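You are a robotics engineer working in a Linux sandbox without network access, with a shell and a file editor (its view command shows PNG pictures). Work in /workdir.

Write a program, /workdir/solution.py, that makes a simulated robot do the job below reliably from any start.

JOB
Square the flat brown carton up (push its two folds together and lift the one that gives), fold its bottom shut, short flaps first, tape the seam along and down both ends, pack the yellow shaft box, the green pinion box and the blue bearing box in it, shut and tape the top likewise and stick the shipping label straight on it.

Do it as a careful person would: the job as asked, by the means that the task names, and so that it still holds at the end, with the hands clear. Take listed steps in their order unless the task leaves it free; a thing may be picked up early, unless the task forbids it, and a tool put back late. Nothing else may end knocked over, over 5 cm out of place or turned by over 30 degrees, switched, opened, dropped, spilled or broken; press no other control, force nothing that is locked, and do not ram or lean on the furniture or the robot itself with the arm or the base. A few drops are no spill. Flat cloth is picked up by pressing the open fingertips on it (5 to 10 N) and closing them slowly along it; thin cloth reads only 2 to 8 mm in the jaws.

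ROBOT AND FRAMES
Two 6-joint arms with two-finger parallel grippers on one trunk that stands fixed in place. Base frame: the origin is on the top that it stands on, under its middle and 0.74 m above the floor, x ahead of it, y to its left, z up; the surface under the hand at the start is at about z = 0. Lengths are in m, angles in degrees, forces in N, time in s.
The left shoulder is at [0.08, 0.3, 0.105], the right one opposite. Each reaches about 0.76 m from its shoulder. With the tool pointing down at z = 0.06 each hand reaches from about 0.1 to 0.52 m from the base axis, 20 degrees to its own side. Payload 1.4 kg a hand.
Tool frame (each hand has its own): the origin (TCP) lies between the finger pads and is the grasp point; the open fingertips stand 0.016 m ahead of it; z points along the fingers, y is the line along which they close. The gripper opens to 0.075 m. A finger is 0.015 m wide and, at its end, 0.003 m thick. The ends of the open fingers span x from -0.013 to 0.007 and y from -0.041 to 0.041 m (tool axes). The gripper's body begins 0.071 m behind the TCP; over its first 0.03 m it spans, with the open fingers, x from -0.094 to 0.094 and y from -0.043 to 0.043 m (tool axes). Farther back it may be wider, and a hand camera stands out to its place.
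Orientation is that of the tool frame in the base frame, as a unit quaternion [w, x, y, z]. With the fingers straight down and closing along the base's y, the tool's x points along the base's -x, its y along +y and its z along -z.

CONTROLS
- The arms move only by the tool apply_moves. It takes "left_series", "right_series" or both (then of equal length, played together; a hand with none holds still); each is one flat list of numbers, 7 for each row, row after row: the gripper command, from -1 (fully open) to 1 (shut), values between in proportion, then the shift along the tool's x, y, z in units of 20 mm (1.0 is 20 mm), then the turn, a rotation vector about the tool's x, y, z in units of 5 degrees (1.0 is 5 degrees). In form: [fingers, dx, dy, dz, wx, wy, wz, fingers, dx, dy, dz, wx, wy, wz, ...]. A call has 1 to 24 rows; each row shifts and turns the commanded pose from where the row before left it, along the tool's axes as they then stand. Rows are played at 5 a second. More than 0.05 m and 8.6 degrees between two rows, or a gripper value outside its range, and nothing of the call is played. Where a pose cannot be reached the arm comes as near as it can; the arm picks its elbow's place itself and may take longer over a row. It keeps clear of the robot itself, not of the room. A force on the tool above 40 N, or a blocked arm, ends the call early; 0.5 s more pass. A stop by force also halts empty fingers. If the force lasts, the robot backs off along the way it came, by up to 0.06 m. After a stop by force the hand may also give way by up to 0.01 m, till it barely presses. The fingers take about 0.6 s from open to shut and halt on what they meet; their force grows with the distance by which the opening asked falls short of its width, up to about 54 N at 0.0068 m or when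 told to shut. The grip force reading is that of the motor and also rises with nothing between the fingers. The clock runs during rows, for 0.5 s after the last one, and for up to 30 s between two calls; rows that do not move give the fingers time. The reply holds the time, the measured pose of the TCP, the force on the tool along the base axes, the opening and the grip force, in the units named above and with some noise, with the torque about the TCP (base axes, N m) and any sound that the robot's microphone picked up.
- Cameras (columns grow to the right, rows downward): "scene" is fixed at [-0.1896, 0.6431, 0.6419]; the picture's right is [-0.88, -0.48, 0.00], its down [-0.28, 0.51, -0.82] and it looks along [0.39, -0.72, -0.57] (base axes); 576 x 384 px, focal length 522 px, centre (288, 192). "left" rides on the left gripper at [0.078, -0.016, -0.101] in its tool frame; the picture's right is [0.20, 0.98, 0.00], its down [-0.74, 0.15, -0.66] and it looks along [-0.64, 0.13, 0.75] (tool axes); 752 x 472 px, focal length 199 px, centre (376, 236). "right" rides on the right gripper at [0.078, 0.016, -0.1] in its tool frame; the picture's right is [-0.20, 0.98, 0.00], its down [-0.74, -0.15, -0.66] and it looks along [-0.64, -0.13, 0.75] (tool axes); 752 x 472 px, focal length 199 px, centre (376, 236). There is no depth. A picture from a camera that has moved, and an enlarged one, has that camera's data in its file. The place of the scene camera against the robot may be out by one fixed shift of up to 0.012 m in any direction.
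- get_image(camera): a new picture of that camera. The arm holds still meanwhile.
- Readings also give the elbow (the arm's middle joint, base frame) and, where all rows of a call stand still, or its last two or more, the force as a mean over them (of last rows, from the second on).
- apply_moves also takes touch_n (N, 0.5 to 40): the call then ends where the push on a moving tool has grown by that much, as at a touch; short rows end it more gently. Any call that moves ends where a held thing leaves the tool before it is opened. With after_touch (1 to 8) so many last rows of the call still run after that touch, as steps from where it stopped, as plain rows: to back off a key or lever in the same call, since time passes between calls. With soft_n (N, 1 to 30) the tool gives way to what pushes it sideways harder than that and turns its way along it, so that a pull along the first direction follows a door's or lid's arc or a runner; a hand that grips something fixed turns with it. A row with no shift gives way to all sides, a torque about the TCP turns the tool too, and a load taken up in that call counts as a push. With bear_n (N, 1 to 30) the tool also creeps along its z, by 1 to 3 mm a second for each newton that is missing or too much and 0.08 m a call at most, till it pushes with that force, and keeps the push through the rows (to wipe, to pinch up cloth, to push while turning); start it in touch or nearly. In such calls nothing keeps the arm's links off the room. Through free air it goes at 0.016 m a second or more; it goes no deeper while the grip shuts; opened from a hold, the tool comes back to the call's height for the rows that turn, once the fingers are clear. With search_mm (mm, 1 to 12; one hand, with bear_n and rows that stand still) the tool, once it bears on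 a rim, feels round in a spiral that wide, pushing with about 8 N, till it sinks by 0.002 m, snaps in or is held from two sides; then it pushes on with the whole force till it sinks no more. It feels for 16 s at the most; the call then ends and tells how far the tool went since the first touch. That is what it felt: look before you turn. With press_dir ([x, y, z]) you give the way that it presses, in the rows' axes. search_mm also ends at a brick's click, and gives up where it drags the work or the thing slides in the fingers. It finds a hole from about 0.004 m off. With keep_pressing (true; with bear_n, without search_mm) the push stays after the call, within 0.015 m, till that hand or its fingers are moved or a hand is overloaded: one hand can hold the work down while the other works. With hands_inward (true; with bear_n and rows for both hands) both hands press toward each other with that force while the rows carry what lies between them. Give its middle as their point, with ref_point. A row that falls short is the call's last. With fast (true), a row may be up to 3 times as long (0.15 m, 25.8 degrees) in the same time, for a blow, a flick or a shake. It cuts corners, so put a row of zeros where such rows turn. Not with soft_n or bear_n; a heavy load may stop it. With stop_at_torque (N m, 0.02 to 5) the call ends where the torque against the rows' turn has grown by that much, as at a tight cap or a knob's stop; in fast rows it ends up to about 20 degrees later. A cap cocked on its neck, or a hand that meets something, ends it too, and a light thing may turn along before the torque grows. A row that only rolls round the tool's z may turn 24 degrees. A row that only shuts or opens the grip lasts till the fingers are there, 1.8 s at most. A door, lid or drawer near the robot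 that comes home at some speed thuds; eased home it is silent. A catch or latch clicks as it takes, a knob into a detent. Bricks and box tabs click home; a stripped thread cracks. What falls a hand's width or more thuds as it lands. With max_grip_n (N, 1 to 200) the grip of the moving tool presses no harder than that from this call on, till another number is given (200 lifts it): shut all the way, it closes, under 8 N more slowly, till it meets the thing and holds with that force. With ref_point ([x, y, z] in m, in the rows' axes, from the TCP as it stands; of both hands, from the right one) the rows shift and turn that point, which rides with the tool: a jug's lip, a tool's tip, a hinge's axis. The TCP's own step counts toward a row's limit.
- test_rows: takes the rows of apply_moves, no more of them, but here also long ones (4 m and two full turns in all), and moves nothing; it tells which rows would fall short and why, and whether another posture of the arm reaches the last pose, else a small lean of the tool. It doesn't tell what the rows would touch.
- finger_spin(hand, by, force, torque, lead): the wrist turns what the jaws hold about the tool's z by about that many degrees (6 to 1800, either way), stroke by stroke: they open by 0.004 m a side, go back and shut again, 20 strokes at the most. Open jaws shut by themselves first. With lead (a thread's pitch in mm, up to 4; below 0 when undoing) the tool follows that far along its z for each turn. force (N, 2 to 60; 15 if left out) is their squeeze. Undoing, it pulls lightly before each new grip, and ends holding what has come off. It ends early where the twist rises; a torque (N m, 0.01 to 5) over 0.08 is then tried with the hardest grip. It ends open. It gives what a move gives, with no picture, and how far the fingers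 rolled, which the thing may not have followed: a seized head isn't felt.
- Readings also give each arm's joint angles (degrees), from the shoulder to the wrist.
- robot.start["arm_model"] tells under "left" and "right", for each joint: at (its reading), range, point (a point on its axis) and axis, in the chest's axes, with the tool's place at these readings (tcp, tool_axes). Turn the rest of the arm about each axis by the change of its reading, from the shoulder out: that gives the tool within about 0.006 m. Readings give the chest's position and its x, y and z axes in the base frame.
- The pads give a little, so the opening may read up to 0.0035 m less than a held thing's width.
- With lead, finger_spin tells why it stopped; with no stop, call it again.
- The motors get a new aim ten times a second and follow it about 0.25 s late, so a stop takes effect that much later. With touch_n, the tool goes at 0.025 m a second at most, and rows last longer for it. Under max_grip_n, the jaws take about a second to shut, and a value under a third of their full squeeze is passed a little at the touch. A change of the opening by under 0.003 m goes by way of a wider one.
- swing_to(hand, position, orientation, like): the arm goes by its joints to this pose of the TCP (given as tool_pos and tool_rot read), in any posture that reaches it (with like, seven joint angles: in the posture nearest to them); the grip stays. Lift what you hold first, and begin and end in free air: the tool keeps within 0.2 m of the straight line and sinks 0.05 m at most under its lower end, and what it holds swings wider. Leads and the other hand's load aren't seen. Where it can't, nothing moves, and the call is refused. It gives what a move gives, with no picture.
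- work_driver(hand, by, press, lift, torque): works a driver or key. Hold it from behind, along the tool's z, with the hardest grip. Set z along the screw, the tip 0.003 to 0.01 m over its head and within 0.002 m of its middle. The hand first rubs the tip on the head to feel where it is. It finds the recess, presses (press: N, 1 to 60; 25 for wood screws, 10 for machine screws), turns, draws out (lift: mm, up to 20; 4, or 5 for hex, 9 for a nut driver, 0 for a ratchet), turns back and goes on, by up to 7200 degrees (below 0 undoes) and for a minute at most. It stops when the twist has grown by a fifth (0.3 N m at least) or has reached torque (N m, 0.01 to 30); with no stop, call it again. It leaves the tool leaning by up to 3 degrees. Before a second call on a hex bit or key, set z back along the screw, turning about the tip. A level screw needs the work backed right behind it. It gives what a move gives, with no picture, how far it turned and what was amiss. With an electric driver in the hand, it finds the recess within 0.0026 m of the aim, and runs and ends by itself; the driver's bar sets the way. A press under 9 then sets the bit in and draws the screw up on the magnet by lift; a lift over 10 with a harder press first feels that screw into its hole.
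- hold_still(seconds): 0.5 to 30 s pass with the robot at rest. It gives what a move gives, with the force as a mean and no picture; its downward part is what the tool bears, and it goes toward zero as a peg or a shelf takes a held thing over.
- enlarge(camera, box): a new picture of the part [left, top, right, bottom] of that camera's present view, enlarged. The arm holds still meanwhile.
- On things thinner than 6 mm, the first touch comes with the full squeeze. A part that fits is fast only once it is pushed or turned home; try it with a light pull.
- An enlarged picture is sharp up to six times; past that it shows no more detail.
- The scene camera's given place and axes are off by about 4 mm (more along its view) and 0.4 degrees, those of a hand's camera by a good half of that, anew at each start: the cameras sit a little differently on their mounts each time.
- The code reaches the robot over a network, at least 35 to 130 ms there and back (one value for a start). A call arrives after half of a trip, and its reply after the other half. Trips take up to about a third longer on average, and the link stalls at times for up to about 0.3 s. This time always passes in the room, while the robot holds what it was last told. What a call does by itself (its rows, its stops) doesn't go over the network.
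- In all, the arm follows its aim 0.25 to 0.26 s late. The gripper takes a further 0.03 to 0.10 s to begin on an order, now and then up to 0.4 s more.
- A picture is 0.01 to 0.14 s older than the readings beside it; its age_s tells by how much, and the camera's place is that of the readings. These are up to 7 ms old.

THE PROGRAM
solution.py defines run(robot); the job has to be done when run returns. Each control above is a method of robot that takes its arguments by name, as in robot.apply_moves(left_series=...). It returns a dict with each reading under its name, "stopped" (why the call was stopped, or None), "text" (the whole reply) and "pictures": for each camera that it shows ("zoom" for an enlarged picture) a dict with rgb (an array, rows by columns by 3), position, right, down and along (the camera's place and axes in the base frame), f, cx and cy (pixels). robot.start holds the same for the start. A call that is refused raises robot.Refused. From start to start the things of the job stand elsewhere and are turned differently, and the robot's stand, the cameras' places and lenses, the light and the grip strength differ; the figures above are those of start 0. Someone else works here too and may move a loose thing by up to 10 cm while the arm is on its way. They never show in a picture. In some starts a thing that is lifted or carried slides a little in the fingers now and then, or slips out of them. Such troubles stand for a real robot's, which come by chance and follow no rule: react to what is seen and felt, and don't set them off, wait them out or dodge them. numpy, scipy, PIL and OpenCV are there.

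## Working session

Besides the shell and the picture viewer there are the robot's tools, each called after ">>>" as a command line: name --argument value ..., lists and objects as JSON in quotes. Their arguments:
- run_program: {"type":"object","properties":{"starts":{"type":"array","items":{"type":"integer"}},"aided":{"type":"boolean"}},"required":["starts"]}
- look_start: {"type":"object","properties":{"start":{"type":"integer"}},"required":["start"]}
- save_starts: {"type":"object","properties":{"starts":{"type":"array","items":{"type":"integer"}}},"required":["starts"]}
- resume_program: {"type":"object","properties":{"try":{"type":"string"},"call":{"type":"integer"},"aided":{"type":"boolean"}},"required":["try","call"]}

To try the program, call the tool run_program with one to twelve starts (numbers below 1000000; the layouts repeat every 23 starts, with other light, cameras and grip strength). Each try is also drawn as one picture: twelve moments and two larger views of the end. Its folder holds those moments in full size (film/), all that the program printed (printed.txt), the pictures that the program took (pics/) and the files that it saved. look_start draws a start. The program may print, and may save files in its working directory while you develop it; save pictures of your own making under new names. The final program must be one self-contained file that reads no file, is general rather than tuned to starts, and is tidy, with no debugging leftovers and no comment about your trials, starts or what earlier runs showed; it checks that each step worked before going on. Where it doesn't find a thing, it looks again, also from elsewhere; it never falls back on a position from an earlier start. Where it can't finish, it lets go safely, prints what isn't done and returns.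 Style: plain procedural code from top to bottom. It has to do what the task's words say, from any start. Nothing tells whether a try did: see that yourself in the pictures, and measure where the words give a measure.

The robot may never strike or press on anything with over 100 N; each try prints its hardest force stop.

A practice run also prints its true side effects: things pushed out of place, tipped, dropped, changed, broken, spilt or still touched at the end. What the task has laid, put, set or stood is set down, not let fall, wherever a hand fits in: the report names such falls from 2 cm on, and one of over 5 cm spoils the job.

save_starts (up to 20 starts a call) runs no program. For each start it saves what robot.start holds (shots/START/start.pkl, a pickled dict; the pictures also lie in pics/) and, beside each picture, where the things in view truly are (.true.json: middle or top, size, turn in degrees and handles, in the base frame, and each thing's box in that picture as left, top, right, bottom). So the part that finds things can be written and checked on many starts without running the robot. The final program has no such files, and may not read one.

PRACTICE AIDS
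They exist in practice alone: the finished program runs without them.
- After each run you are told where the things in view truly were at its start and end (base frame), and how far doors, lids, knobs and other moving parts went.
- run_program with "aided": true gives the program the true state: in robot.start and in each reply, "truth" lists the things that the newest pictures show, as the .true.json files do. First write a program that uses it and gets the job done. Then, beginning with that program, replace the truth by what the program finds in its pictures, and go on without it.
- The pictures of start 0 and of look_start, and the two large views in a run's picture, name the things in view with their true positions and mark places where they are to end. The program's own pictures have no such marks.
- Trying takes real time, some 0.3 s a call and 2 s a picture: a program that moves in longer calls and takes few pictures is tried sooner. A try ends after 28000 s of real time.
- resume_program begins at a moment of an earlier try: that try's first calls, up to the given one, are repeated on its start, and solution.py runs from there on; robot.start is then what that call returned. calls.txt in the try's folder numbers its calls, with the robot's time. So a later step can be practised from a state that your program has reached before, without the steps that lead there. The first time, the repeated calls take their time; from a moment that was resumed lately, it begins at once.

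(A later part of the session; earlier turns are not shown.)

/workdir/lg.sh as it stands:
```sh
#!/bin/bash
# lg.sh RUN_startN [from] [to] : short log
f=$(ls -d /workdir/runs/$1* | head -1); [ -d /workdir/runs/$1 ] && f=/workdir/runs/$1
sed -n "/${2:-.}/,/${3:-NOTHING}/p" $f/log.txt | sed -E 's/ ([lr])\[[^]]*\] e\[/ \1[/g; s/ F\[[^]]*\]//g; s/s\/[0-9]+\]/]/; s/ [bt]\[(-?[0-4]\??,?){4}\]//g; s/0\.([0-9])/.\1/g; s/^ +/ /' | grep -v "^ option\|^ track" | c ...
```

```bash
cd /workdir; cat src/see.py
```

```text
# ---------------------------------------------------------------- finding the loose things

BOXES = {"yellow shaft box": (0.165, 0.036, 0.034), "green pinion box": (0.054, 0.054, 0.03), "blue bearing box": (0.052, 0.052, 0.02)}
GUN, LABEL, LEAFLET = "tape gun", "shipping label", "leaflet"
LABEL_SIZE, FEEDER_HEIGHT = np.array([0.1, 0.076, 0.0]), 0.075      # the label's x points on to its feeder

# For each thing: the height of its frame over the table, and its shape. The first part is the one to look out for.
LOOKS = {name: (size[2] / 2, [(cuboid(0, size), colour), (cuboid(0.5 * Z, (1, 1, 0)) * size, colour), (cuboid((0, -0.29, 0.5), (1, 0.42, 0)) * size, 0)])
         for (name, size), colour in zip(BOXES.items(), (YELLOW, GREEN, BLUE))}
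LOOKS[GUN] = GUN_LEVEL, [(cylinder(ROLL_MIDDLE, HUB, 0.024, 0.026), RED),
                         (cuboid((HANDLE_ROOT + HANDLE_END) / 2, (0.1335, 0.022, 0.028)), RED),
                         (cylinder(0, ROLLER, -0.024, 0.024), ORANGE), (cylinder(0, ROLLER, 0.024, 0.026), 0),
                         (cylinder(ROLL_MIDDLE, ROLL, -0.024, 0.024), ORANGE), (cylinder(ROLL_MIDDLE, HUB, 0.024, 0.026), RED)]
LOOKS[LABEL] = FEEDER_HEIGHT, [(cuboid((0.037, 0, -0.0385), (0.11, 0.12, 0.073)), DARK), (cuboid(0, LABEL_SIZE), WHITE)]
PLACE = {}


def put(name, T):
    points = np.vstack([points for points, _ in LOOKS[name][1]])
    PLACE[name], WORLD[name] = T, [block(T @ pose((points.min(0) + points.max(0)) / 2), np.ptp(points, axis=0))]


def likely_spots(colour, height, width, pictures, near, within):
    """Places where the pictures agree best that they show a patch of a colour."""
    steps = np.arange(-within, within, 0.005)
    spots = np.stack(np.meshgrid(near[0] + steps, near[1] + steps, height), -1)[:, :, 0]
    maps = [sampled(p, spots) for p in pictures]
    share = sum((m["colours"] & colour) > 0 for m in maps) / (0.5 + sum(m["seen"] > 0 for m in maps))
    reach = np.min([np.linalg.norm(spots - arm_base(hand), axis=-1) for hand in SIDE], 0)
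    share = cv2.GaussianBlur(share, (0, 0), width / 0.015) * (reach < 0.62)
    for _ in range(3):
        if share.max() > 0.08:
            spot = spots.reshape(-1, 3)[share.argmax()]
            share = share * (np.linalg.norm(spots - spot, axis=-1) > max(0.07, width))
            yield spot


def match(name, pictures, spot):
    """The pose near a spot at which a thing fits the pictures best, and how well it does."""
    level, shape = LOOKS[name]
    key, colour, extent = shape[0][0].mean(0), shape[0][1], np.ptp(shape[0][0], axis=0)
    radius = 0.03 + extent[0] / 2 + max(np.linalg.norm(points - key, axis=1).max() for points, _ in shape)
    views = [view_of(p, spot, radius) for p in pictures]
    views = sorted(views, key=lambda view: -view["sharp"] * np.count_nonzero(view["colours"][80:180, 80:180] & colour))[:5]
    # Glare tells nothing of the colour under it.
    views = [dict(view, edges=edges(view), seen=view["seen"] * ((view["colours"] != WHITE) | (name == LABEL))) for view in views]

    def lying(change):
        return moved(pose((*spot[:2], level)), change) @ pose(-key * (1, 1, 0))

    def merit(change):
        there = placed(lying(change), shape)
        return score(views, there) + 12 * sum(along_edges(view, there) for view in views)

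    rough = []
    for quarter, along in zip(*grid(range(0, 360, 90), np.linspace(-0.25, 0.25, 3) * extent[0] if extent[0] > 0.15 else 0)):
        more, aside, yaw = grid((-0.015, 0, 0.015), (-0.015, 0, 0.015), quarter + np.arange(0, 90, 10))
        guesses = (along + more)[:, None] * heading(yaw) + aside[:, None] * heading(yaw + 90) + np.outer(yaw, Z)
        rough.append(climb(merit, guesses, (0.008, 0.008, 5), 4))
    if name in PLACE:
        rough.append(np.array([*(at(PLACE[name], key) - spot)[:2], bearing(PLACE[name][:3, 0])]))
    T = lying(max((climb(merit, [guess], (0.005, 0.005, 3), 10) for guess in rough[-1:] + sorted(rough, key=merit)[-3:]), key=merit))
    return T, likeness(views, placed(T, shape), colour * (colour != DARK))


def spot_in(name, pictures, near, within):
    """Look for a thing in some pictures, and note its place if it is there."""
    found, best = None, 0.45
    level, ((points, colour), *_) = LOOKS[name]
    for spot in likely_spots(colour, level + points[:, 2].mean(), np.ptp(points[:, 1]), pictures, near, within):
        T, alike = match(name, pictures, spot)
        dbg_thing(name, T, alike, pictures)  # DBG
        if alike > best:
            found, best = T, alike
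        if best > 0.65:
            break
    if found is not None:
        put(name, found)
    return found is not None


def search(name, hand, near):
    """Look for a thing round a place, from one side after the other."""
    inward = bearing(arm_base(hand) - near)
    for around, within in ((0, 0.2), (70, 0.25), (-70, 0.3), (180, 0.35)):
        pictures = [look(hand, near * (1, 1, 0) + 0.12 * heading(inward + around) + 0.3 * Z, near), scene_near(near, 2 * within)]
        if spot_in(name, pictures[:1], near, within) or spot_in(name, pictures[1:], near, within):
            return
    raise Trouble(f"the {name} is nowhere to be seen")


def still_there(name, hand):
    """Look at a thing from where the hand is, else from elsewhere. Tells whether it has kept its place."""
    before = PLACE[name]
    near = at(before, LOOKS[name][1][0][0].mean(0))
    if not spot_in(name, [take(hand)], near, 0.12):
        here = AIM[hand]
        search(name, hand, near)
        travel(hand, here)
    return gap(PLACE[name], before)[0] < 0.02


def put_leaflet(T):
    PLACE[LEAFLET], WORLD[LEAFLET] = T, leaflet_blocks(T)


def see_leaflet(pictures, guesses):
    """Find the leaflet by its edges, near one of some poses."""
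    middle = guesses[len(guesses) // 2]
    views = [view_of(p, middle[:3, 3] + 0.12 * Z, 0.35) for p in pictures]
    views = sorted(views, key=lambda view: -tally([view], shape_of(leaflet_blocks(middle)))[1])[:8]
    views = [dict(view, edges=edges(view)) for view in views]

    def merit(place):
        return sum(along_edges(view, shape_of(leaflet_blocks(flat_pose(*place)))) for view in views)

    around = np.column_stack(grid(np.linspace(-0.024, 0.024, 5), (-0.01, 0, 0.01), (-4, 0, 4)))
    places = np.vstack([(T[0, 3], T[1, 3], bearing(T[:3, 0])) + around for T in guesses])
    put_leaflet(flat_pose(*climb(merit, places, (0.006, 0.006, 2), 8)))
    dbg_thing(LEAFLET, PLACE[LEAFLET], 0, pictures)  # DBG


def find_leaflet(pictures, marks):
    """If it stands ahead of the robot, its print gives many marks high over the table."""
    marks = marks[np.all(np.abs(marks - (0.4, 0, 0.19)) < (0.2, 0.5, 0.1), 1)]
    print("   marks ahead", len(marks))  # DBG
    if len(marks) > 50:
        normal = min(rot(Z, range(-30, 31)) @ rot(Y, LEAFLET_LEAN)[:, 0], key=lambda n: np.ptp(np.percentile(marks @ n, (15, 85))))
        board = leaflet_blocks(flat_pose(0, 0, bearing(normal)))[0][0]
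        depth = (np.median(marks @ normal) - board[:3, 3] @ normal) / cos(LEAFLET_LEAN)
        sideways = np.median(marks @ board[:3, 1]) + np.linspace(-0.18, 0.18, 13)
        see_leaflet(pictures, flat_pose(0, 0, bearing(normal)) @ pose(depth * X + np.outer(sideways, Y)))


def table_edge(pictures, nearest):
    """A frame on the table's far edge, x outward: the line in the table's plane along which the pictures agree on an edge."""
    x, y = np.meshgrid(np.arange(0, 1, 0.004), np.arange(-0.6, 0.6, 0.01))
    steps, counts = 0, 0.5
    for p in pictures:
        hidden = painted(dict(p, seen=np.uint8(p["robot"])), shape_of(WORLD[LEAFLET], wider=0.01)) > 0 if LEAFLET in WORLD else False
        strip = sampled(dict(p, robot=p["robot"] | hidden), np.stack([x, y, 0 * x], -1))
        seen = cv2.erode(strip["seen"], np.ones((5, 5))) > 0
        step = np.abs(np.gradient(cv2.GaussianBlur(np.log(strip["rgb"] + 20.0), (0, 0), 1), axis=1)).max(-1)
        steps, counts = steps + np.minimum(step, 0.06) * seen, counts + seen

    def agreement(line):
        columns = np.int32((line[0] - y[:, 0] * sin(line[1]) / cos(line[1])) / 0.004)
        return np.median((steps / counts)[range(len(y)), columns])

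    ahead, yaw = max(zip(*grid(np.arange(nearest, 0.7, 0.004), range(-20, 21))), key=agreement)
    print("   edge", round(ahead, 3), yaw, round(agreement((ahead, yaw)), 3))  # DBG
    return flat_pose(ahead, 0, yaw)


def nearer_hand(place):
    return "left" if place[1] > 0 else "right"


def survey():
    """Learn the errors of the arms and the cameras, and where everything is. Behind the leaflet the table meets the wall."""
    WORLD["room"] = [block(pose((-0.3, 0, 0.13)), (0.42, 2, 0.27))]
    pictures, marks = look_round()
    mark("calibrated")  # DBG
    STATE["scene"] = take("scene")
    learn_tints(pictures + [STATE["scene"]])
    find_leaflet(pictures, marks)
    STATE["edge"] = table_edge(pictures, PLACE[LEAFLET][0, 3] + 0.1 if LEAFLET in PLACE else 0.26)
    if LEAFLET in PLACE:
        WORLD["room"].append(block(STATE["edge"] @ pose(0.08 * X), (0.2, 3, 3)))
    if not spot_in(GUN, pictures, np.zeros(3), 0.9):
        raise Trouble("the tape gun is nowhere to be seen")
    gun = PLACE[GUN][:3, 3]
    STATE["packer"] = OTHER[nearer_hand(gun)]
    for name, hand, near in [(LABEL, nearer_hand(gun), gun)] + [(name, STATE["packer"], 0.2 * X) for name in BOXES]:
        if not spot_in(name, pictures, near, 0.4):
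            search(name, hand, near)
    find_flat_carton(pictures)
    STATE.update(pusher=nearer_hand(CARTON["K"][:3, 0]), homes=dict(PLACE))


# ---------------------------------------------------------------- finding the carton

def carton_shape(**changes):
    return shape_of(carton_at(**changes), BROWN)


def carton_views(pictures, middle, radius):
    """Views of a place, less what the other things may hide."""
    views = [view_of(p, middle, radius) for p in pictures]
    for view in views:
        free = painted(view, shape_of(things("carton", "room"), wider=0.008)) == 0
        view.update(seen=view["seen"] * free, colours=view["colours"] * free)
    return views


def match_carton(views, reach, K, corner):
    """The pose and the corner angle, near those given, at which the carton's outline fits best, and how well it does."""
    loose = not any(CARTON["bottom"][k] > 60 for k in (0, 2))

    def state(change):
        angle = np.clip(corner + change[3], *((2, 135) if loose else (87, 92)))
        return {"K": on_table(moved(K, change), corner=angle), "corner": angle}

    def merit(change):
        return score(views, carton_shape(**state(change)))

    guesses = np.random.default_rng(0).uniform(-1, 1, (int(3000 * reach), 4)) * (reach, reach, 600 * reach, 400 * reach)
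    found = state(climb(merit, [np.zeros(4), *guesses], (0.012, 0.012, 5, 5)))
    return likeness(views, carton_shape(**found), BROWN), found


def see_flaps(views):
    """Correct the angles of the upper flaps where the outline clearly speaks against them, the worst one first."""
    end = upper_end()
    for _ in range(4):
        options = [CARTON[end]] + [[a if i == k else b for i, b in enumerate(CARTON[end])] for k in range(4) for a in (0, 25, 50, 90)]
        merits = np.array([score(views, carton_shape(**{end: angles})) for angles in options])
        if merits.max() < 1.012 * merits[0]:
            return
        print("      flaps", CARTON[end], options[merits.argmax()], (100 * merits.max() / merits[0] - 100).round(1))  # DBG
        set_carton(**{end: options[merits.argmax()]})
        set_carton(**match_carton(views, 0.01, CARTON["K"], CARTON["corner"])[1])


def see_heading(scene):
    """From afar, the fixed camera tells better than the hands' cameras how the standing carton is turned."""
    K = CARTON["K"]
    alike, found = match_carton(carton_views([scene], K[:3, 3], 0.28), 0.01, K, CARTON["corner"])
    if alike > 0.8:
        set_carton(K=moved(K, (0, 0, 0.7 * np.clip(wrap(bearing(found["K"][:3, 0]) - bearing(K[:3, 0])), -7, 7))))
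    dbg_carton(alike, CARTON)  # DBG


def carton_outline(scene):
    """Where the fixed camera shows card, and where it could, at and next to the carton."""
    view, = carton_views([scene], CARTON["K"][:3, 3], 0.32)
    near = cv2.dilate(painted(view, carton_shape()), np.ones((25, 25))) > 0
    contents = painted(view, [(at(PLACE[name], cuboid(0, np.add(size, 0.025))), 1) for name, size in BOXES.items()])
    return view["colours"] & BROWN > 0, near & (contents == 0) & (cv2.erode(view["seen"], np.ones((7, 7))) > 0)


def carton_stayed():
    """Make sure that the fixed camera shows the carton as it did when that was last looked at."""
    (before, seen_before), (now, seen_now) = STATE["outline"], carton_outline(take("scene"))
    changed = cv2.erode(np.uint8((before ^ now) & seen_before & seen_now), np.ones((3, 3)))
    share = changed.sum() / (1000 + np.count_nonzero((before | now) & seen_before & seen_now))
    print(f"   stayed {share:.3f}", np.count_nonzero((before | now) & seen_before & seen_now)) if share > 0.004 else 0  # DBG
    if share > 0.04:
        raise Trouble("the carton has been moved")


def see_carton(*others):
    """Look where the carton is: about as it should be, or else at one of some other poses, each with its corner angle."""
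    for reach in (0.02, 0.15):
        views = carton_views(overview(), CARTON["K"][:3, 3], 0.27 + reach / 2)
        alike, found = max((match_carton(views, reach, *guess) for guess in ((CARTON["K"], CARTON["corner"]), *others)), key=lambda fit: fit[0])
        dbg_carton(alike, found)  # DBG
        if alike > (0.87 if reach < 0.1 else 0.75):
            set_carton(**found)
            scene = take("scene")
            if abs(CARTON["K"][2, 2]) > 0.9:
                see_flaps(views)
                see_heading(scene)
            STATE["outline"] = carton_outline(scene)
            return
    raise Trouble("the carton can't be made out")


def slots_show(pictures, K):
    """How much darker it is where the slots between the upper flaps of a flat carton would be."""
    x, z = np.meshgrid(np.linspace(-0.055, -0.015, 41), [s * v for s in (1, -1) for v in np.linspace(0.065, 0.125, 10)])
    depths = [0.0]
    for p in pictures:
        strip = sampled(p, at(K, np.stack([x, 0 * x - 0.006, z], -1)))
        rows = strip["rgb"][strip["seen"].all(1)][..., 0] + 1.0
        depths += list(1 - rows.min(1) / np.median(rows, 1))
    return np.mean(depths)


def find_flat_carton(pictures):
    """Find it by its outline. The fold that rises is the one farther from the slots."""
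    for spot in likely_spots(BROWN, 0.01, 0.25, pictures, 0.2 * X, 0.7):
        views = sorted(carton_views(pictures, spot, 0.32), key=lambda view: -np.count_nonzero(view["colours"] & BROWN))[:8]
        set_carton(K=pose(spot, rot(X, -90)))
        rough = max((moved(CARTON["K"], (0, 0, yaw)) for yaw in range(0, 180, 10)), key=lambda K: score(views, carton_shape(K=K)))
        alike, found = match_carton(views, 0.04, rough, 2)
        dbg_carton(alike, found); print("   slots", [slots_show(pictures, moved(found["K"], (0, 0, a))).round(2) for a in (0, 180)])  # DBG
        if alike > 0.7:
            set_carton(K=max((moved(found["K"], (0, 0, yaw)) for yaw in (0, 180)), key=lambda K: slots_show(pictures, K)))
            STATE["outline"] = carton_outline(take("scene"))
            return
    raise Trouble("the flat carton is nowhere to be seen")
```

```bash
cd /workdir; W=140 ./lg.sh 069_start2 "make room" | grep -v "\] up:" | head -48; echo ......; W=140 ./lg.sh 069_start12 "make room" | grep -v "\] up:\|^ carton\|^\[[0-9]*\] *[-0-9]" | grep -v "squeeze\|half\|carried" | cut -c1-140 | head -120
```

```text
Could not make room: the left arm met something on its way.
 at make_room:2204 pass_gun:2193 with_gun:1993 take_gun:1843 travel:622
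== call 150: trouble
 TEXT 205 right hand out of reach, approached as far as the arm can: row 1 (row 1: the arm would meet the other arm; short by .013 m and 2.0
 stop: out of reach, approached as far as the arm can: row 1 (row 1: the arm would meet the other arm; short by .013 m and 2.0 degrees)
 TEXT 206 left hand out of reach, approached as far as the arm can: row 1 (row 1: the arm would meet the other arm; short by .055 m and 12.0
 stop: out of reach, approached as far as the arm can: row 1 (row 1: the arm would meet the other arm; short by .055 m and 12.0 degrees)
 TEXT 207 left hand out of reach, approached as far as the arm can: row 1 (row 1: the arm would meet the other arm; short by .055 m and 12.0
 stop: out of reach, approached as far as the arm can: row 1 (row 1: the arm would meet the other arm; short by .055 m and 12.0 degrees)
 TEXT 208 left hand out of reach, approached as far as the arm can: row 1 (row 1: the arm would meet the other arm; short by .054 m and 12.0
 stop: out of reach, approached as far as the arm can: row 1 (row 1: the arm would meet the other arm; short by .054 m and 12.0 degrees)
Could not let go: the left arm met something on its way.
 carton .99 c2 err [-2  3  0] [0 0 0] c.0
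 saw tape gun left [.188 .239] .87 err [ 1 -2] -.2
 saw tape gun left [.44  .163] .81 err [1 2] .3
== call 174: make room
 pair 404 482 cost -.02 .02 room .086
 touch [.0025 .0026] True
 touch [-.0025 -.0027] True
[259] dragged: l[-8 -17 12] 4d r[-16 -3 4] 3d | K[.232 -.121 .007] yaw-96 up-y~0 c2
 carton .99 c2 err [-2  0  0] [0 0 0] c.0
 pair 40 1921 cost -.02 -.10 room .156
 touch [.0028 .003 ] True
 touch [-.0019 -.0018] True
[284] dragged: l[1 4 9] 2d r[-20 -2 3] 3d | K[.249 -.123 .007] yaw-90 up-y~0 c2
 carton .99 c2 err [-1  0  0] [0 0 0] c.0
 touch [ .0002 -.0001] True
 touch [-.0228 -.0208] True
 touch [.0383] False
[311] in: l[-6 -1 4] 1d r[-4 -2 14] 1d | K[.249 -.123 .007] yaw-90 up-y~0 c2
[332] 136: l[-5 -2 5] 1d r[-10 -4 19] 1d | K[.249 -.123 .007] yaw-90 up-y~0 c2
 settle right .017 1.0
 carton .97 c2 err [-1  0  0] [0 0 0] c.0
[344] rest: | K[.249 -.123 .007] yaw-90 up-y~0 c2
 touch [0.     .0003] True
 touch [-.0236 -.022 ] True
 touch [.0415] False
[363] in: l[-7 -2 4] 1d r[-1 2 16] 1d | K[.249 -.123 .007] yaw-90 up-y~0 c2
[384] 136: l[-6 -2 5] 1d r[-5 -3 21] 1d | K[.249 -.123 .007] yaw-90 up-y~0 c2
 settle right .017 1.6
 carton .97 c2 err [-1 -1  0] [0 0 0] c.0
[396] rest: | K[.249 -.123 .007] yaw-90 up-y~0 c2
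 touch [.0004 .0002] True
 touch [-.021  -.0195] True
 touch [.039] False
[416] in: l[-6 -2 4] 1d r[-4 -1 13] 1d | K[.249 -.123 .007] yaw-90 up-y~0 c2
[437] 136: l[-6 -2 5] 1d r[-5 -3 14] 1d | K[.249 -.123 .007] yaw-90 up-y~0 c2
 settle right .012 .3
......
Could not make room: the left arm met something on its way.
 at make_room:2204 pass_gun:2193 with_gun:1993 take_gun:1843 travel:622
== call 144: trouble
 TEXT 199 right hand out of reach, approached as far as the arm can: row 3 (row 3: the arm would meet the other arm; short by .005 m and .0 
 stop: out of reach, approached as far as the arm can: row 3 (row 3: the arm would meet the other arm; short by .005 m and .0 degrees)
 TEXT 200 left hand out of reach, approached as far as the arm can: row 3 (row 3: the arm would meet the other arm; short by .024 m and 5.0 
 stop: out of reach, approached as far as the arm can: row 3 (row 3: the arm would meet the other arm; short by .024 m and 5.0 degrees)
 TEXT 201 left hand out of reach, approached as far as the arm can: row 1 (row 1: the arm would meet the other arm; short by .058 m and 11.0
 stop: out of reach, approached as far as the arm can: row 1 (row 1: the arm would meet the other arm; short by .058 m and 11.0 degrees)
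 TEXT 202 left hand out of reach, approached as far as the arm can: row 1 (row 1: the arm would meet the other arm; short by .057 m and 11.0
 stop: out of reach, approached as far as the arm can: row 1 (row 1: the arm would meet the other arm; short by .057 m and 11.0 degrees)
Could not let go: the left arm met something on its way.
 saw tape gun left [.072 .176] .88 err [ 3 -3] -.4
 settle left .021 4.7
 settle left .015 5.3
 saw tape gun left [.437 .142] .79 err [-1  2] .1
== call 168: make room
 pair 40 1803 cost -.01 -.04 room .102
 touch [-.0012 -.0008] True
 touch [-.0048 -.0048] True
[254] dragged: l[13 -27 11] 6d r[-10 -4 4] 2d | K[.247 -.126 .007] yaw-91 up-y~0 c2
 touch [-.0018 -.0015] True
 touch [.0032 .0035] True
 touch [.0142 .0145] True
[282] in: l[3 -1 4] 0d r[2 0 -1] 1d | K[.249 -.117 .007] yaw-90 up-y~0 c2
[315] rest: | K[.252 -.042 .089] yaw-88 up-y~0 c92
== call 217: square the carton up
 pair 1753 1375 cost .85 .62 room .248
[346] brought: | K[.247 -0. .137] yaw-91 up-z~0 c92
== call 230: stand it bottom up
 pair 1465 851 cost .46 .56 room .031
[362] bent: l[10 -21 16] 5d r[8 25 22] 8d | K[.249 -.002 .136] yaw-91 up-z~0 c92 b[147,0,154,-1]
[364] free: l[3 -2 1] 1d r[-3 0 1] 1d | K[.249 -.002 .137] yaw-91 up-z~0 c92 b[87,0,92,-1]
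== call 242: flaps
 pair 1358 91 cost .91 .56 room .174
[395] brought: | K[.247 .008 .136] yaw-142 up-z~0 c88 b[86,0,92,-1]
 pair 1361 746 cost .17 .40 room .033
[411] bent: l[12 -14 31] 6d r[9 11 33] 8d | K[.247 .009 .136] yaw-142 up-z~0 c89 b[90,90,91,85]
[413] free: l[5 -3 2] 0d r[-4 -1 3] 1d | K[.247 .009 .137] yaw-142 up-z~0 c89 b[88,51,91,48]
== call 267: flaps
== call 267: fold the bottom shut
 saw tape gun left [.436 .142] .81 err [-1  2] -.4
[451] hold: r[26 40 76] 18d | K[.248 .01 .136] yaw-142 up-z~0 c89 b[90,90,91,90]
#280 d[5 0 -3] a77 err[-5 -5 -10] K[-2 1] -0 
#281 d[2 0 -1] a77 err[-7 -4 -9] K[-2 1] -0 
#282 d[7 -0 -1] a78 err[-8 -5 -8] K[-1 1] 0 rip
#283 d[8 0 -1] a77 err[-9 -5 -7] K[0 1] 0 
#284 d[14 1 -4] a78 err[-8 -4 -7] K[8 -0] 1 rip
#285 d[20 4 -10] a79 err[-8 -5 -8] K[13 1] 0 rip
#286 d[20 -0 -8] a78 err[-8 -4 -8] K[13 1] 0 
#287 d[26 -3 -2] a79 err[-8 -4 -7] K[13 1] 0 
#288 d[-0 -3 -1] a76 err[-8 -4 -8] K[13 1] 0 
#289 d[0 -0 -2] a76 err[-7 -4 -6] K[13 1] 0 rip
#290 d[-19 3 -3] a74 err[-8 -4 -5] K[13 1] 0 
 TEXT 466 the right forearm leant on something, up to 7 N
[472] hold: r[-8 26 68] 14d | K[.306 .054 .136] yaw-143 up-z~0 c89 b[90,90,91,90]
#294 d[ 5 31 -49] a80 err[-7 -5 -8] K[74 1] -1 
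Could not tape the bottom: the roller has run off the seam.
 at tape_seam:2036 with_gun:1994 lay_tape:1969 roll:1930
== call 295: trouble
 saw tape gun left [.438 .144] .81 err [0 3] .0
 settle right .029 6.9
 settle right .007 3.4
 pair 10 1852 cost .45 .68 room .168
[527] brought: | K[.256 0. .136] yaw-145 up-z~0 c88 b[90,90,91,90]
 saw tape gun left [.437 .143] .81 err [0 2] -.2
[556] hold: r[33 43 76] 19d | K[.256 0. .136] yaw-145 up-z~0 c88 b[90,90,91,90]
#338 d[5 1 -2] a77 err[-5 -7 -9] K[-3 2] 1 
#339 d[1 -0 -1] a76 err[-7 -7 -8] K[-3 2] 1 
#340 d[9 1 -4] a78 err[-8 -7 -7] K[3 -2] 2 rip
#341 d[13 2 -5] a78 err[-9 -6 -7] K[4 -1] 2 
#342 d[12 -0 -2] a77 err[-8 -7 -7] K[5 -1] 2 rip
#343 d[14 2 -8] a78 err[-8 -6 -7] K[5 -1] 2 rip
#344 d[14 1 -7] a77 err[-9 -7 -8] K[5 -1] 2 
#345 d[19 -3 -1] a78 err[-9 -7 -7] K[5 -1] 2 rip
 TEXT 566 the right forearm leant on something, up to 6 N
#346 d[38 -1 -3] a80 err[-8 -6 -7] K[5 -1] 2 
 TEXT 567 the right forearm leant on something, up to 11 N
#347 d[6 -3 5] a77 err[-8 -6 -7] K[5 -1] 2 
 TEXT 569 the right forearm leant on something, up to 8 N
#348 d[6 -3 4] a77 err[-7 -7 -5] K[5 -1] 2 
#349 d[-3 3 2] a77 err[-8 -7 -4] K[5 -1] 2 
[578] hold: r[0 27 65] 14d w.0086 | K[.263 .003 .136] yaw-144 up-z~0 c88 b[90,90,91,90]
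#353 d[12 -2 2] a77 err[-5 -7 -4] K[5 -0] 2 rip
#354 d[12 1 1] a69 err[-7 -7 -2] K[5 -0] 2 rip, rip
#355 d[7 2 -0] a54 err[-7 -7 -1] K[5 -0] 2 rip, rip
#356 d[9 -1 -1] a40 err[-6 -8 0] K[5 -0] 2 rip
#357 d[18 -2 -10] a36 err[-4 -8 -1] K[5 -0] 2 
#358 d[14 1 -5] a33 err[-5 -9 -1] K[5 -0] 2 
#359 d[13 -2 1] a29 err[-4 -9 -0] K[5 -0] 2 
#360 d[3 4 2] a24 err[-1 -7 -1] K[5 -0] 2 rip
#361 d[3 4 6] a25 err[-0 -7 -1] K[5 -0] 2 rip
#362 d[3 2 -2] a43 err[-1 -7 -2] K[5 -0] 2 
#363 d[5 -1 1] a51 err[-1 -8 -2] K[5 -0] 2 snap
#364 d[11 -4 -0] a53 err[-5 -8 -1] K[5 -0] 2 
#365 d[13 -2 -1] a58 err[-4 -6 -2] K[5 -0] 2 
 saw tape gun left [.432 .14 ] .81 err [-1  2] .6
== call 374: tape laid
 tape ##########################################################################################
== call 391: tape the bottom
 pair 10 1771 cost .45 .41 room .164
[661] brought: | K[.252 -.003 .136] yaw-145 up-z~0 c88 b[90,90,91,90]
 pair 2430 2104 cost .58 1.74 room .185
[689] brought: | K[.291 .001 .123] yaw90 up+x~2 c88 b[90?,90,90?,90]
 pair 143 990 cost 2.72 .78 room .183
[716] brought: | K[.247 .001 .052] yaw-26 up+z~0 c88 b[90?,90?,90?,90?]
== call 430: stand it upright
 pick yellow shaft box 0 .81
 saw yellow shaft box left [.253 .382] .90 err [-1  1] .3
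[736] low: l[2 1 4] 1d w.0350 | K[.247 .001 .052] yaw-26 up+z~0 c88 b[90,90,90?,90]
 set yellow shaft box [ .262 -.055  .029] {'centre': [.259, -.053, .024], 'yaw': -26.0, 'tilt': 0}
 pick green pinion box 2 1.05
 saw green pinion box left [.36  .311] .87 err [0 1] .8
[756] low: l[3 1 5] 1d w.0523 | K[.247 .001 .052] yaw-26 up+z~0 c88 b[90,90,90?,90]
 set green pinion box [ .34  -.009  .027] {'centre': [.34, -.003, .022], 'yaw': 154.0, 'tilt': 0}
 pick blue bearing box 0 .75
 saw blue bearing box left [.211 .311] .65 err [-2  3] 179.2
[779] low: l[2 0 2] 0d w.0516 | K[.252 -.001 .052] yaw-27 up+z~0 c88 b[90,90,90?,90]
 set blue bearing box [.28  .021 .022] {'centre': [.281, .023, .016], 'yaw': -26.0, 'tilt': 4}
 inside yellow shaft box .7
```

```bash
cd /workdir; W=150 ./lg.sh 069_start12 "pack the boxes" | grep -v "\] up:\|^ carton\|^\[[0-9]*\] *[-0-9]" | grep -v "squeeze\|half\|carried" | cut -c1-150 | head -60; cat src/shapes.py | head -75; sed -n 1,200p off.py | grep -n "^def\|^[A-Za-z_]* *=" | cut -c1-150
```

```text
== call 472: pack the boxes
 pair 1478 1549 cost 1.24 2.05 room .162
[811] brought: | K[.25 .005 .052] yaw30 up+z~0 c88 b[90?,90?,90?,90?]
 pair 2222 1214 cost 3.39 .31 room .029
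 stop: stopped in row 11 (right hand): the force on the tool passed its limit at 43 N (the readings are from after the stop); the commanded pose is no
Could not fold the top shut: a hand met something at the flaps.
 at fold_shut:2050 crease_short_flaps:1501 bend:1481
== call 489: trouble
 settle left .012 3.4
 pair 1397 232 cost .75 .54 room .182
[858] brought: | K[.253 .002 .052] yaw35 up+z~0 c88 b[90?,90?,90?,90?]
 pair 1796 1327 cost 3.41 .27 room .035
 stop: stopped in row 11 (right hand): the force on the tool passed its limit at 46 N (the readings are from after the stop); the commanded pose is no
Could not fold the top shut: a hand met something at the flaps.
 at fold_shut:2050 crease_short_flaps:1501 bend:1481
== call 516: trouble
 settle left .009 3.3
 pair 1478 160 cost .60 .78 room .138
[905] brought: | K[.252 -0. .052] yaw35 up+z~0 c88 b[90?,90?,90?,90?]
 pair 1957 1214 cost 3.40 .29 room .035
 stop: stopped in row 11 (right hand): the force on the tool passed its limit at 43 N (the readings are from after the stop); the commanded pose is no
Could not fold the top shut: a hand met something at the flaps.
 at fold_shut:2050 crease_short_flaps:1501 bend:1481
== call 543: trouble
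Not done: fold the top shut, tape the top, stick the label on, put things back
== call 543: end


# ---------------------------------------------------------------- shapes: balls for the robot, blocks for the rest

TIP = np.array([-0.003, 0.0, 0.016])
MAST = np.array([(-0.26 * z, 0, z, 0.055 if z < 0.1 else 0.03) for z in np.arange(0.02, 0.7, 0.04)])


def string_of(a, b, radius, count):
    points = np.linspace(a, b, count, axis=-2)
    return np.concatenate([points, np.full_like(points[..., :1], radius)], -1)


def finger_balls(width):
    """Balls (x, y, z, radius) that fill the fingers, in the tool's frame."""
    balls = []
    for z, back in ((0.013, -0.010), (0.003, -0.016), (-0.009, -0.024), (-0.022, -0.032), (-0.037, -0.045), (-0.056, -0.084)):
        radius = 0.0015 + 0.15 * (0.016 - z)
        front = 0.005 - radius
        for y in (width / 2 + radius, -width / 2 - radius):
            balls.append(string_of((front, y, z), (back, y, z), radius, 2 + int((front - back) / 0.022)))
    return np.vstack(balls)


def palm_balls(hand):
    """Balls that fill the gripper's body and its camera, in the tool's frame."""
    camera = np.array([0.086, -0.017 * SIDE[hand], -0.11])
    parts = [string_of((-0.044, 0, -0.11), (-0.044, 0, -0.175), 0.032, 3),
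             string_of((0, 0, -0.122), camera, 0.008, 6)[:-1], [(*camera, 0.014)]]
    return np.vstack(parts + [string_of((x, -0.032, -0.08), (x, 0.032, -0.08), 0.016, 3) for x in (-0.076, -0.044, -0.012)])


def arm_balls(hand, q, gripper):
    """The given balls of the gripper followed by the arm's, in the base frame."""
    T, (shoulder, elbow, wrist, centre) = forward(hand, q)
    across = heading(np.asarray(q, float)[..., 0] + 90)
    outward = np.cross(centre - wrist, across) / WRIST
    up = np.cross(unit(wrist - elbow), across)
    points = gripper[:, :3] @ np.swapaxes(T[..., :3, :3], -1, -2) + T[..., None, :3, 3]
    return np.concatenate([np.concatenate([points, np.broadcast_to(gripper[:, 3:], points[..., :1].shape)], -1),
                           string_of(centre + 0.035 * outward, centre + 0.066 * outward, 0.034, 2),
                           string_of(wrist, (wrist + centre) / 2 + 0.015 * outward, 0.043, 2),
                           string_of(elbow + 0.045 * up + 0.22 * (wrist - elbow), wrist, 0.036, 6),
                           string_of(elbow, elbow, 0.05, 1), string_of(elbow, shoulder, 0.038, 7)], -2)


def foot_balls(hand):
    return string_of(arm_base(hand), arm_base(hand) - 0.07 * Z, 0.045, 2)


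def block(T, size):
    return T, np.asarray(size, float) / 2


def foot_plate(hand):
    return block(pose(arm_base(hand) * (1, 1, 0)), (0.072, 0.2, 0.12))


def off_blocks(balls, blocks):
    """The least distance between a set of balls (or each of many sets) and some blocks."""
    least = np.full(balls.shape[:-2], 1.0)
    for T, half in blocks:
        beyond = np.abs((balls[..., :3] - T[:3, 3]) @ T[:3, :3]) - half
        x, y, z = beyond[..., 0], beyond[..., 1], beyond[..., 2]
        outside = np.sqrt(np.maximum(x, 0) ** 2 + np.maximum(y, 0) ** 2 + np.maximum(z, 0) ** 2)
        least = np.minimum(least, np.min(outside + np.minimum(np.maximum(np.maximum(x, y), z), 0) - balls[..., 3], -1))
    return least


def off_balls(balls, others):
    squares = (np.sum(balls[..., :3] ** 2, -1)[..., :, None] + np.sum(others[..., :3] ** 2, -1)[..., None, :]
               - 2 * balls[..., :3] @ np.swapaxes(others[..., :3], -1, -2))
    return np.min(np.sqrt(np.maximum(squares, 0)) - balls[..., :, None, 3] - others[..., None, :, 3], (-1, -2))


6:def load(path):
9:def tp(p, head=0, tilt=0, roll=0):
11:def save(im,name='a'): Image.fromarray(im).save(f'/workdir/v/{name}.png')
12:def fake(ql=None,qr=None):
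19:def cam(eye,look=(0.22,0,0.12),f=700,W=480,H=400):
21:def render(c,balls,blocks):
34:def body(hand,T,w=0.0,load=np.zeros((0,4))):
36:def tr(s):
41:def restore(run,n):
48:def recs(run,t0,t1,hand=None):
51:def pics(run, rgb=True):
59:def mosaic(ims,cols,W,name='a'):
65:def session(run):
71:def again(P):
76:def ready(s):
82:SEEN={}
84:def shots(run):
94:def recal(P):
97:def masked(p):
99:def jac(hand,T,point):
102:def forces(run,n,t0,t1):
111:def unfolded(p,gain=1.3):
```

View /workdir/runs/069_start0/film/05_481s.png

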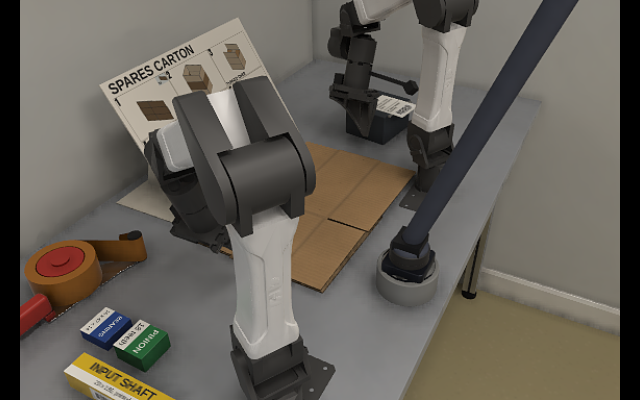

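```bash
cd /workdir; sed -n 1,58p off.py; sed -n 99,135p off.py; grep -n "track right" runs/069_start0/log.txt | head -3;  grep -n "track right" runs/069_start2/log.txt | head -2; grep -n "track " runs/069_start12/log.txt runs/069_start18/log.txt runs/069_start9/log.txt| head -4
```

```text
# offline helpers
import json,glob,pickle,sys,os
from PIL import Image
for f in open('/workdir/parts.txt').read().split(): exec(open('/workdir/'+f).read())
np.set_printoptions(precision=4,suppress=True,linewidth=200)
def load(path):
    path=sorted(glob.glob('/workdir/'+path))[0].rsplit('.',1)[0]
    d=json.load(open(path+'.json')); d['rgb']=np.array(Image.open(path+'.png').convert('RGB')); d['pose']=camera_pose(dict(d,camera='scene')); return d
def tp(p, head=0, tilt=0, roll=0):
    return pose(p, rot(Z, head) @ rot(Y, 180 - tilt) @ rot(Z, -roll))
def save(im,name='a'): Image.fromarray(im).save(f'/workdir/v/{name}.png')
def fake(ql=None,qr=None):
    """offline robot state"""
    r={'clock':0}
    for h,q in (('left',ql),('right',qr)):
        T=forward(h,rest_pose(h) if q is None else q)[0]; x,y,z,w=Rotation.from_matrix(T[:3,:3]).as_quat()
        r[h+'_tool_pos']=T[:3,3]; r[h+'_tool_rot']=[w,x,y,z]; r[h+'_width']=0.0; carrying(h); set_aim(h,T); GRIP[h]=0.075
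    STATE['reply']=r
def cam(eye,look=(0.22,0,0.12),f=700,W=480,H=400):
    z=unit(np.subtract(look,eye)); R=frame(z,-Z if abs(z[2])<0.99 else -X); return dict(pose=pose(eye,R),f=f,cx=W/2,cy=H/2,W=W,H=H)
def render(c,balls,blocks):
    W,H=c['W'],c['H']; d=unit(rays(c,np.stack(np.meshgrid(np.arange(W),np.arange(H)),-1))); e=c['pose'][:3,3]
    t=np.where(d[...,2]<0,-e[2]/np.minimum(d[...,2],-1e-6),9); P=e+d*t[...,None]
    im=np.zeros((H,W,3))+(150+20*((np.floor(P[...,0]*10)+np.floor(P[...,1]*10))%2))[...,None]; dep=t.copy(); light=unit([0.3,-0.5,0.8])
    for T,h in blocks:
        o=at(inv(T),e); dd=d@T[:3,:3]; dd=np.where(np.abs(dd)<1e-9,1e-9,dd); t1=(-h-o)/dd; t2=(h-o)/dd; lo=np.minimum(t1,t2); tn=lo.max(-1); ok=(tn<np.maximum(t1,t2).min(-1))&(tn<dep)&(tn>0)
        s=0.55+0.45*np.abs(T[:3,:3].T@light)[lo.argmax(-1)]; im[ok]=s[ok][:,None]*[220,160,90]; dep[ok]=tn[ok]
    for B,col in zip(balls,([90,120,255],[90,220,120],[255,80,80],[200,200,200])):
        for b in B:
            u,v=project(c,b[:3]); r=b[3]*c['f']/max(0.05,np.linalg.norm(b[:3]-e))*1.4+2; sl=np.s_[max(0,int(v-r)):max(0,int(v+r)),max(0,int(u-r)):max(0,int(u+r))]
            m=d[sl]@(b[:3]-e); disc=m**2-np.sum((b[:3]-e)**2)+b[3]**2; tn=m-np.sqrt(np.maximum(disc,0)); ok=(disc>0)&(tn<dep[sl])
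            n=(e+d[sl]*tn[...,None]-b[:3])/b[3]; im[sl][ok]=(0.6+0.4*(n@light))[ok][:,None]*col; dep[sl][ok]=tn[ok]
    return im.clip(0,255).astype(np.uint8)
def body(hand,T,w=0.0,load=np.zeros((0,4))):
    return arm_balls(hand,inverse(hand,T)[0],np.vstack([finger_balls(w),palm_balls(hand),load]))
def tr(s):
    d={}
    for c in ('scene','left','right'):
        for t in json.load(open(f'/workdir/shots/{s}/pics/000_{c}.true.json'))['things']: d[t['name']]=t
    return d
def restore(run,n):
    S=pickle.load(open(sorted(glob.glob(f'/workdir/runs/{run}*/snaps.pkl'))[-1],'rb')); v=pickle.loads(S[n]); fake()
    for k,x in v.items():
        if k!='n' and k in globals(): globals()[k].update(x)
    r=STATE['reply']
    for h in SIDE:
        T=as_read(h,AIM[h]); x,y,z,w=Rotation.from_matrix(T[:3,:3]).as_quat(); r[h+'_tool_pos']=T[:3,3]; r[h+'_tool_rot']=[w,x,y,z]; r[h+'_width']=GRIP[h]
def recs(run,t0,t1,hand=None):
    for h,c,A,T,F,M,why in pickle.load(open(sorted(glob.glob(f'/workdir/runs/{run}*/rec.pkl'))[-1],'rb')):
        if t0<=c<=t1 and hand in (None,h): print(h[0],round(c),A[:3,3].round(3),inverse(h,A)[0].round().astype(int),round(inverse(h,A)[1]),(inverse(h,T)[0]-inverse(h,A)[0]).round().astype(int),np.round(F).astype(int),(why or '')[:30])
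def pics(run, rgb=True):
    d=sorted(glob.glob(f'/workdir/runs/{run}'))[-1]; P=pickle.load(open(d+'/pics.pkl','rb'))
    fs=sorted(glob.glob(d+'/pics/*.png'),key=lambda f:int(os.path.basename(f).split('_')[0]))[-len(P):]
    for p,f in zip(P,fs):
        j=json.load(open(f[:-3]+'json')); assert np.allclose(j['position'],p['position'],atol=1e-3) and abs(j['f']-p['f'])<1,(f,p['n'])
        p['file']=f
        if rgb: p['rgb']=np.array(Image.open(f).convert('RGB'))
    return P
def jac(hand,T,point):
    q=inverse(hand,T)[0]; _,(sh,el,wr,ce)=forward(hand,q); ac=heading(q[0]+90)
    axes=np.array([Z,ac,ac,ac,unit(np.cross(ce-wr,ac)),-T[:3,2]]); pts=np.array([arm_base(hand),sh,el,wr,ce,ce]); return np.cross(axes,point-pts)
def forces(run,n,t0,t1):
    restore(run,n); S=seam_frame(); out={}
    for h,c,A,T,F,M,why in pickle.load(open(f'/workdir/runs/{run}/rec.pkl','rb')):
        if t0<=c<=t1:
            gun=h==TAPER; p=(T@inv(STATE['gun hold']))[:3,3] if gun else at(T,TIP)
            tq=np.radians(inverse(h,A)[0]-inverse(h,T)[0])*STIFFNESS; w=np.array([.3,.3,.3,1,1,1])
            f=np.linalg.lstsq(jac(h,T,p)*w[:,None],tq*w,rcond=None)[0]
            out.setdefault(c,[]).append(f"{h[0]} {(1000*at(inv(S),p)).round().astype(int)} f{(f@S[:3,:3]).round(1)} F{(-np.array(F)@S[:3,:3]).round().astype(int)}"+(f" tq{tq.round(1)}" if gun else ''))
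    for c,v in out.items(): print(round(c),re.sub(' +',' ',' | '.join(v)))
def unfolded(p,gain=1.3):
    CARTON.update(p['snap']['CARTON']); S=seam_frame(); end=0.124
    along, across = np.arange(-end - 0.11, end + 0.11, 0.001), np.linspace(-0.09, 0.09, 181)
    below = np.maximum(np.abs(along) - end, 0)
    track = np.stack(np.broadcast_arrays(np.clip(along, -end, end)[:, None], across, -below[:, None]), -1)
    s=sampled(p,at(S,track)); im=np.uint8(np.clip(s['rgb']*gain,0,255)); im[s['seen']==0]//=2; im[[110,358],:15]=255; return im
67:   track right [356 230 230 216 204 192 178 166 180 180 180 180] [0.9 0.5 0.2 0.2 0.3 0.3 0.3 0.3 0.3 0.2 0.2 0.1]
83:   track right [356 230 230 216 204 192 178 166 180 180 180 180] [0.9 0.5 0.2 0.2 0.3 0.4 0.3 0.3 0.3 0.2 0.2 0.1]
106:   track right [216 230 230 216 204 192 178 166 180 180 180 180] [1.3 0.6 0.2 0.3 0.3 0.4 0.4 0.4 0.3 0.2 0.2 0.1]
74:   track right [106 106 232 218 204 192 178 166 180 180 180 180] [2.3 1.9 0.8 0.3 0.3 0.3 0.3 0.3 0.3 0.2 0.2 0.1]
91:   track right [106 106 232 218 204 192 178 166 180 180 180 180] [2.3 1.9 0.8 0.3 0.3 0.3 0.3 0.3 0.3 0.2 0.2 0.1]
runs/069_start12/log.txt:65:   track right [230 230 230 216 204 192 178 166 180 180 180 180] [0.4 0.3 0.2 0.3 0.3 0.3 0.3 0.3 0.3 0.2 0.2 0.1]
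runs/069_start18/log.txt:31:   track left [231 231 231 217 201 185 171 155 169 169 169 169] [0.1 0.1 0.2 0.3 0.3 0.3 0.3 0.3 0.3 0.2 0.2 0.1]
runs/069_start9/log.txt:36:   track left [231 231 231 217 201 185 171 169 169 169 169 169] [0.1 0.1 0.1 0.2 0.3 0.3 0.3 0.3 0.3 0.2 0.2 0.1]
```

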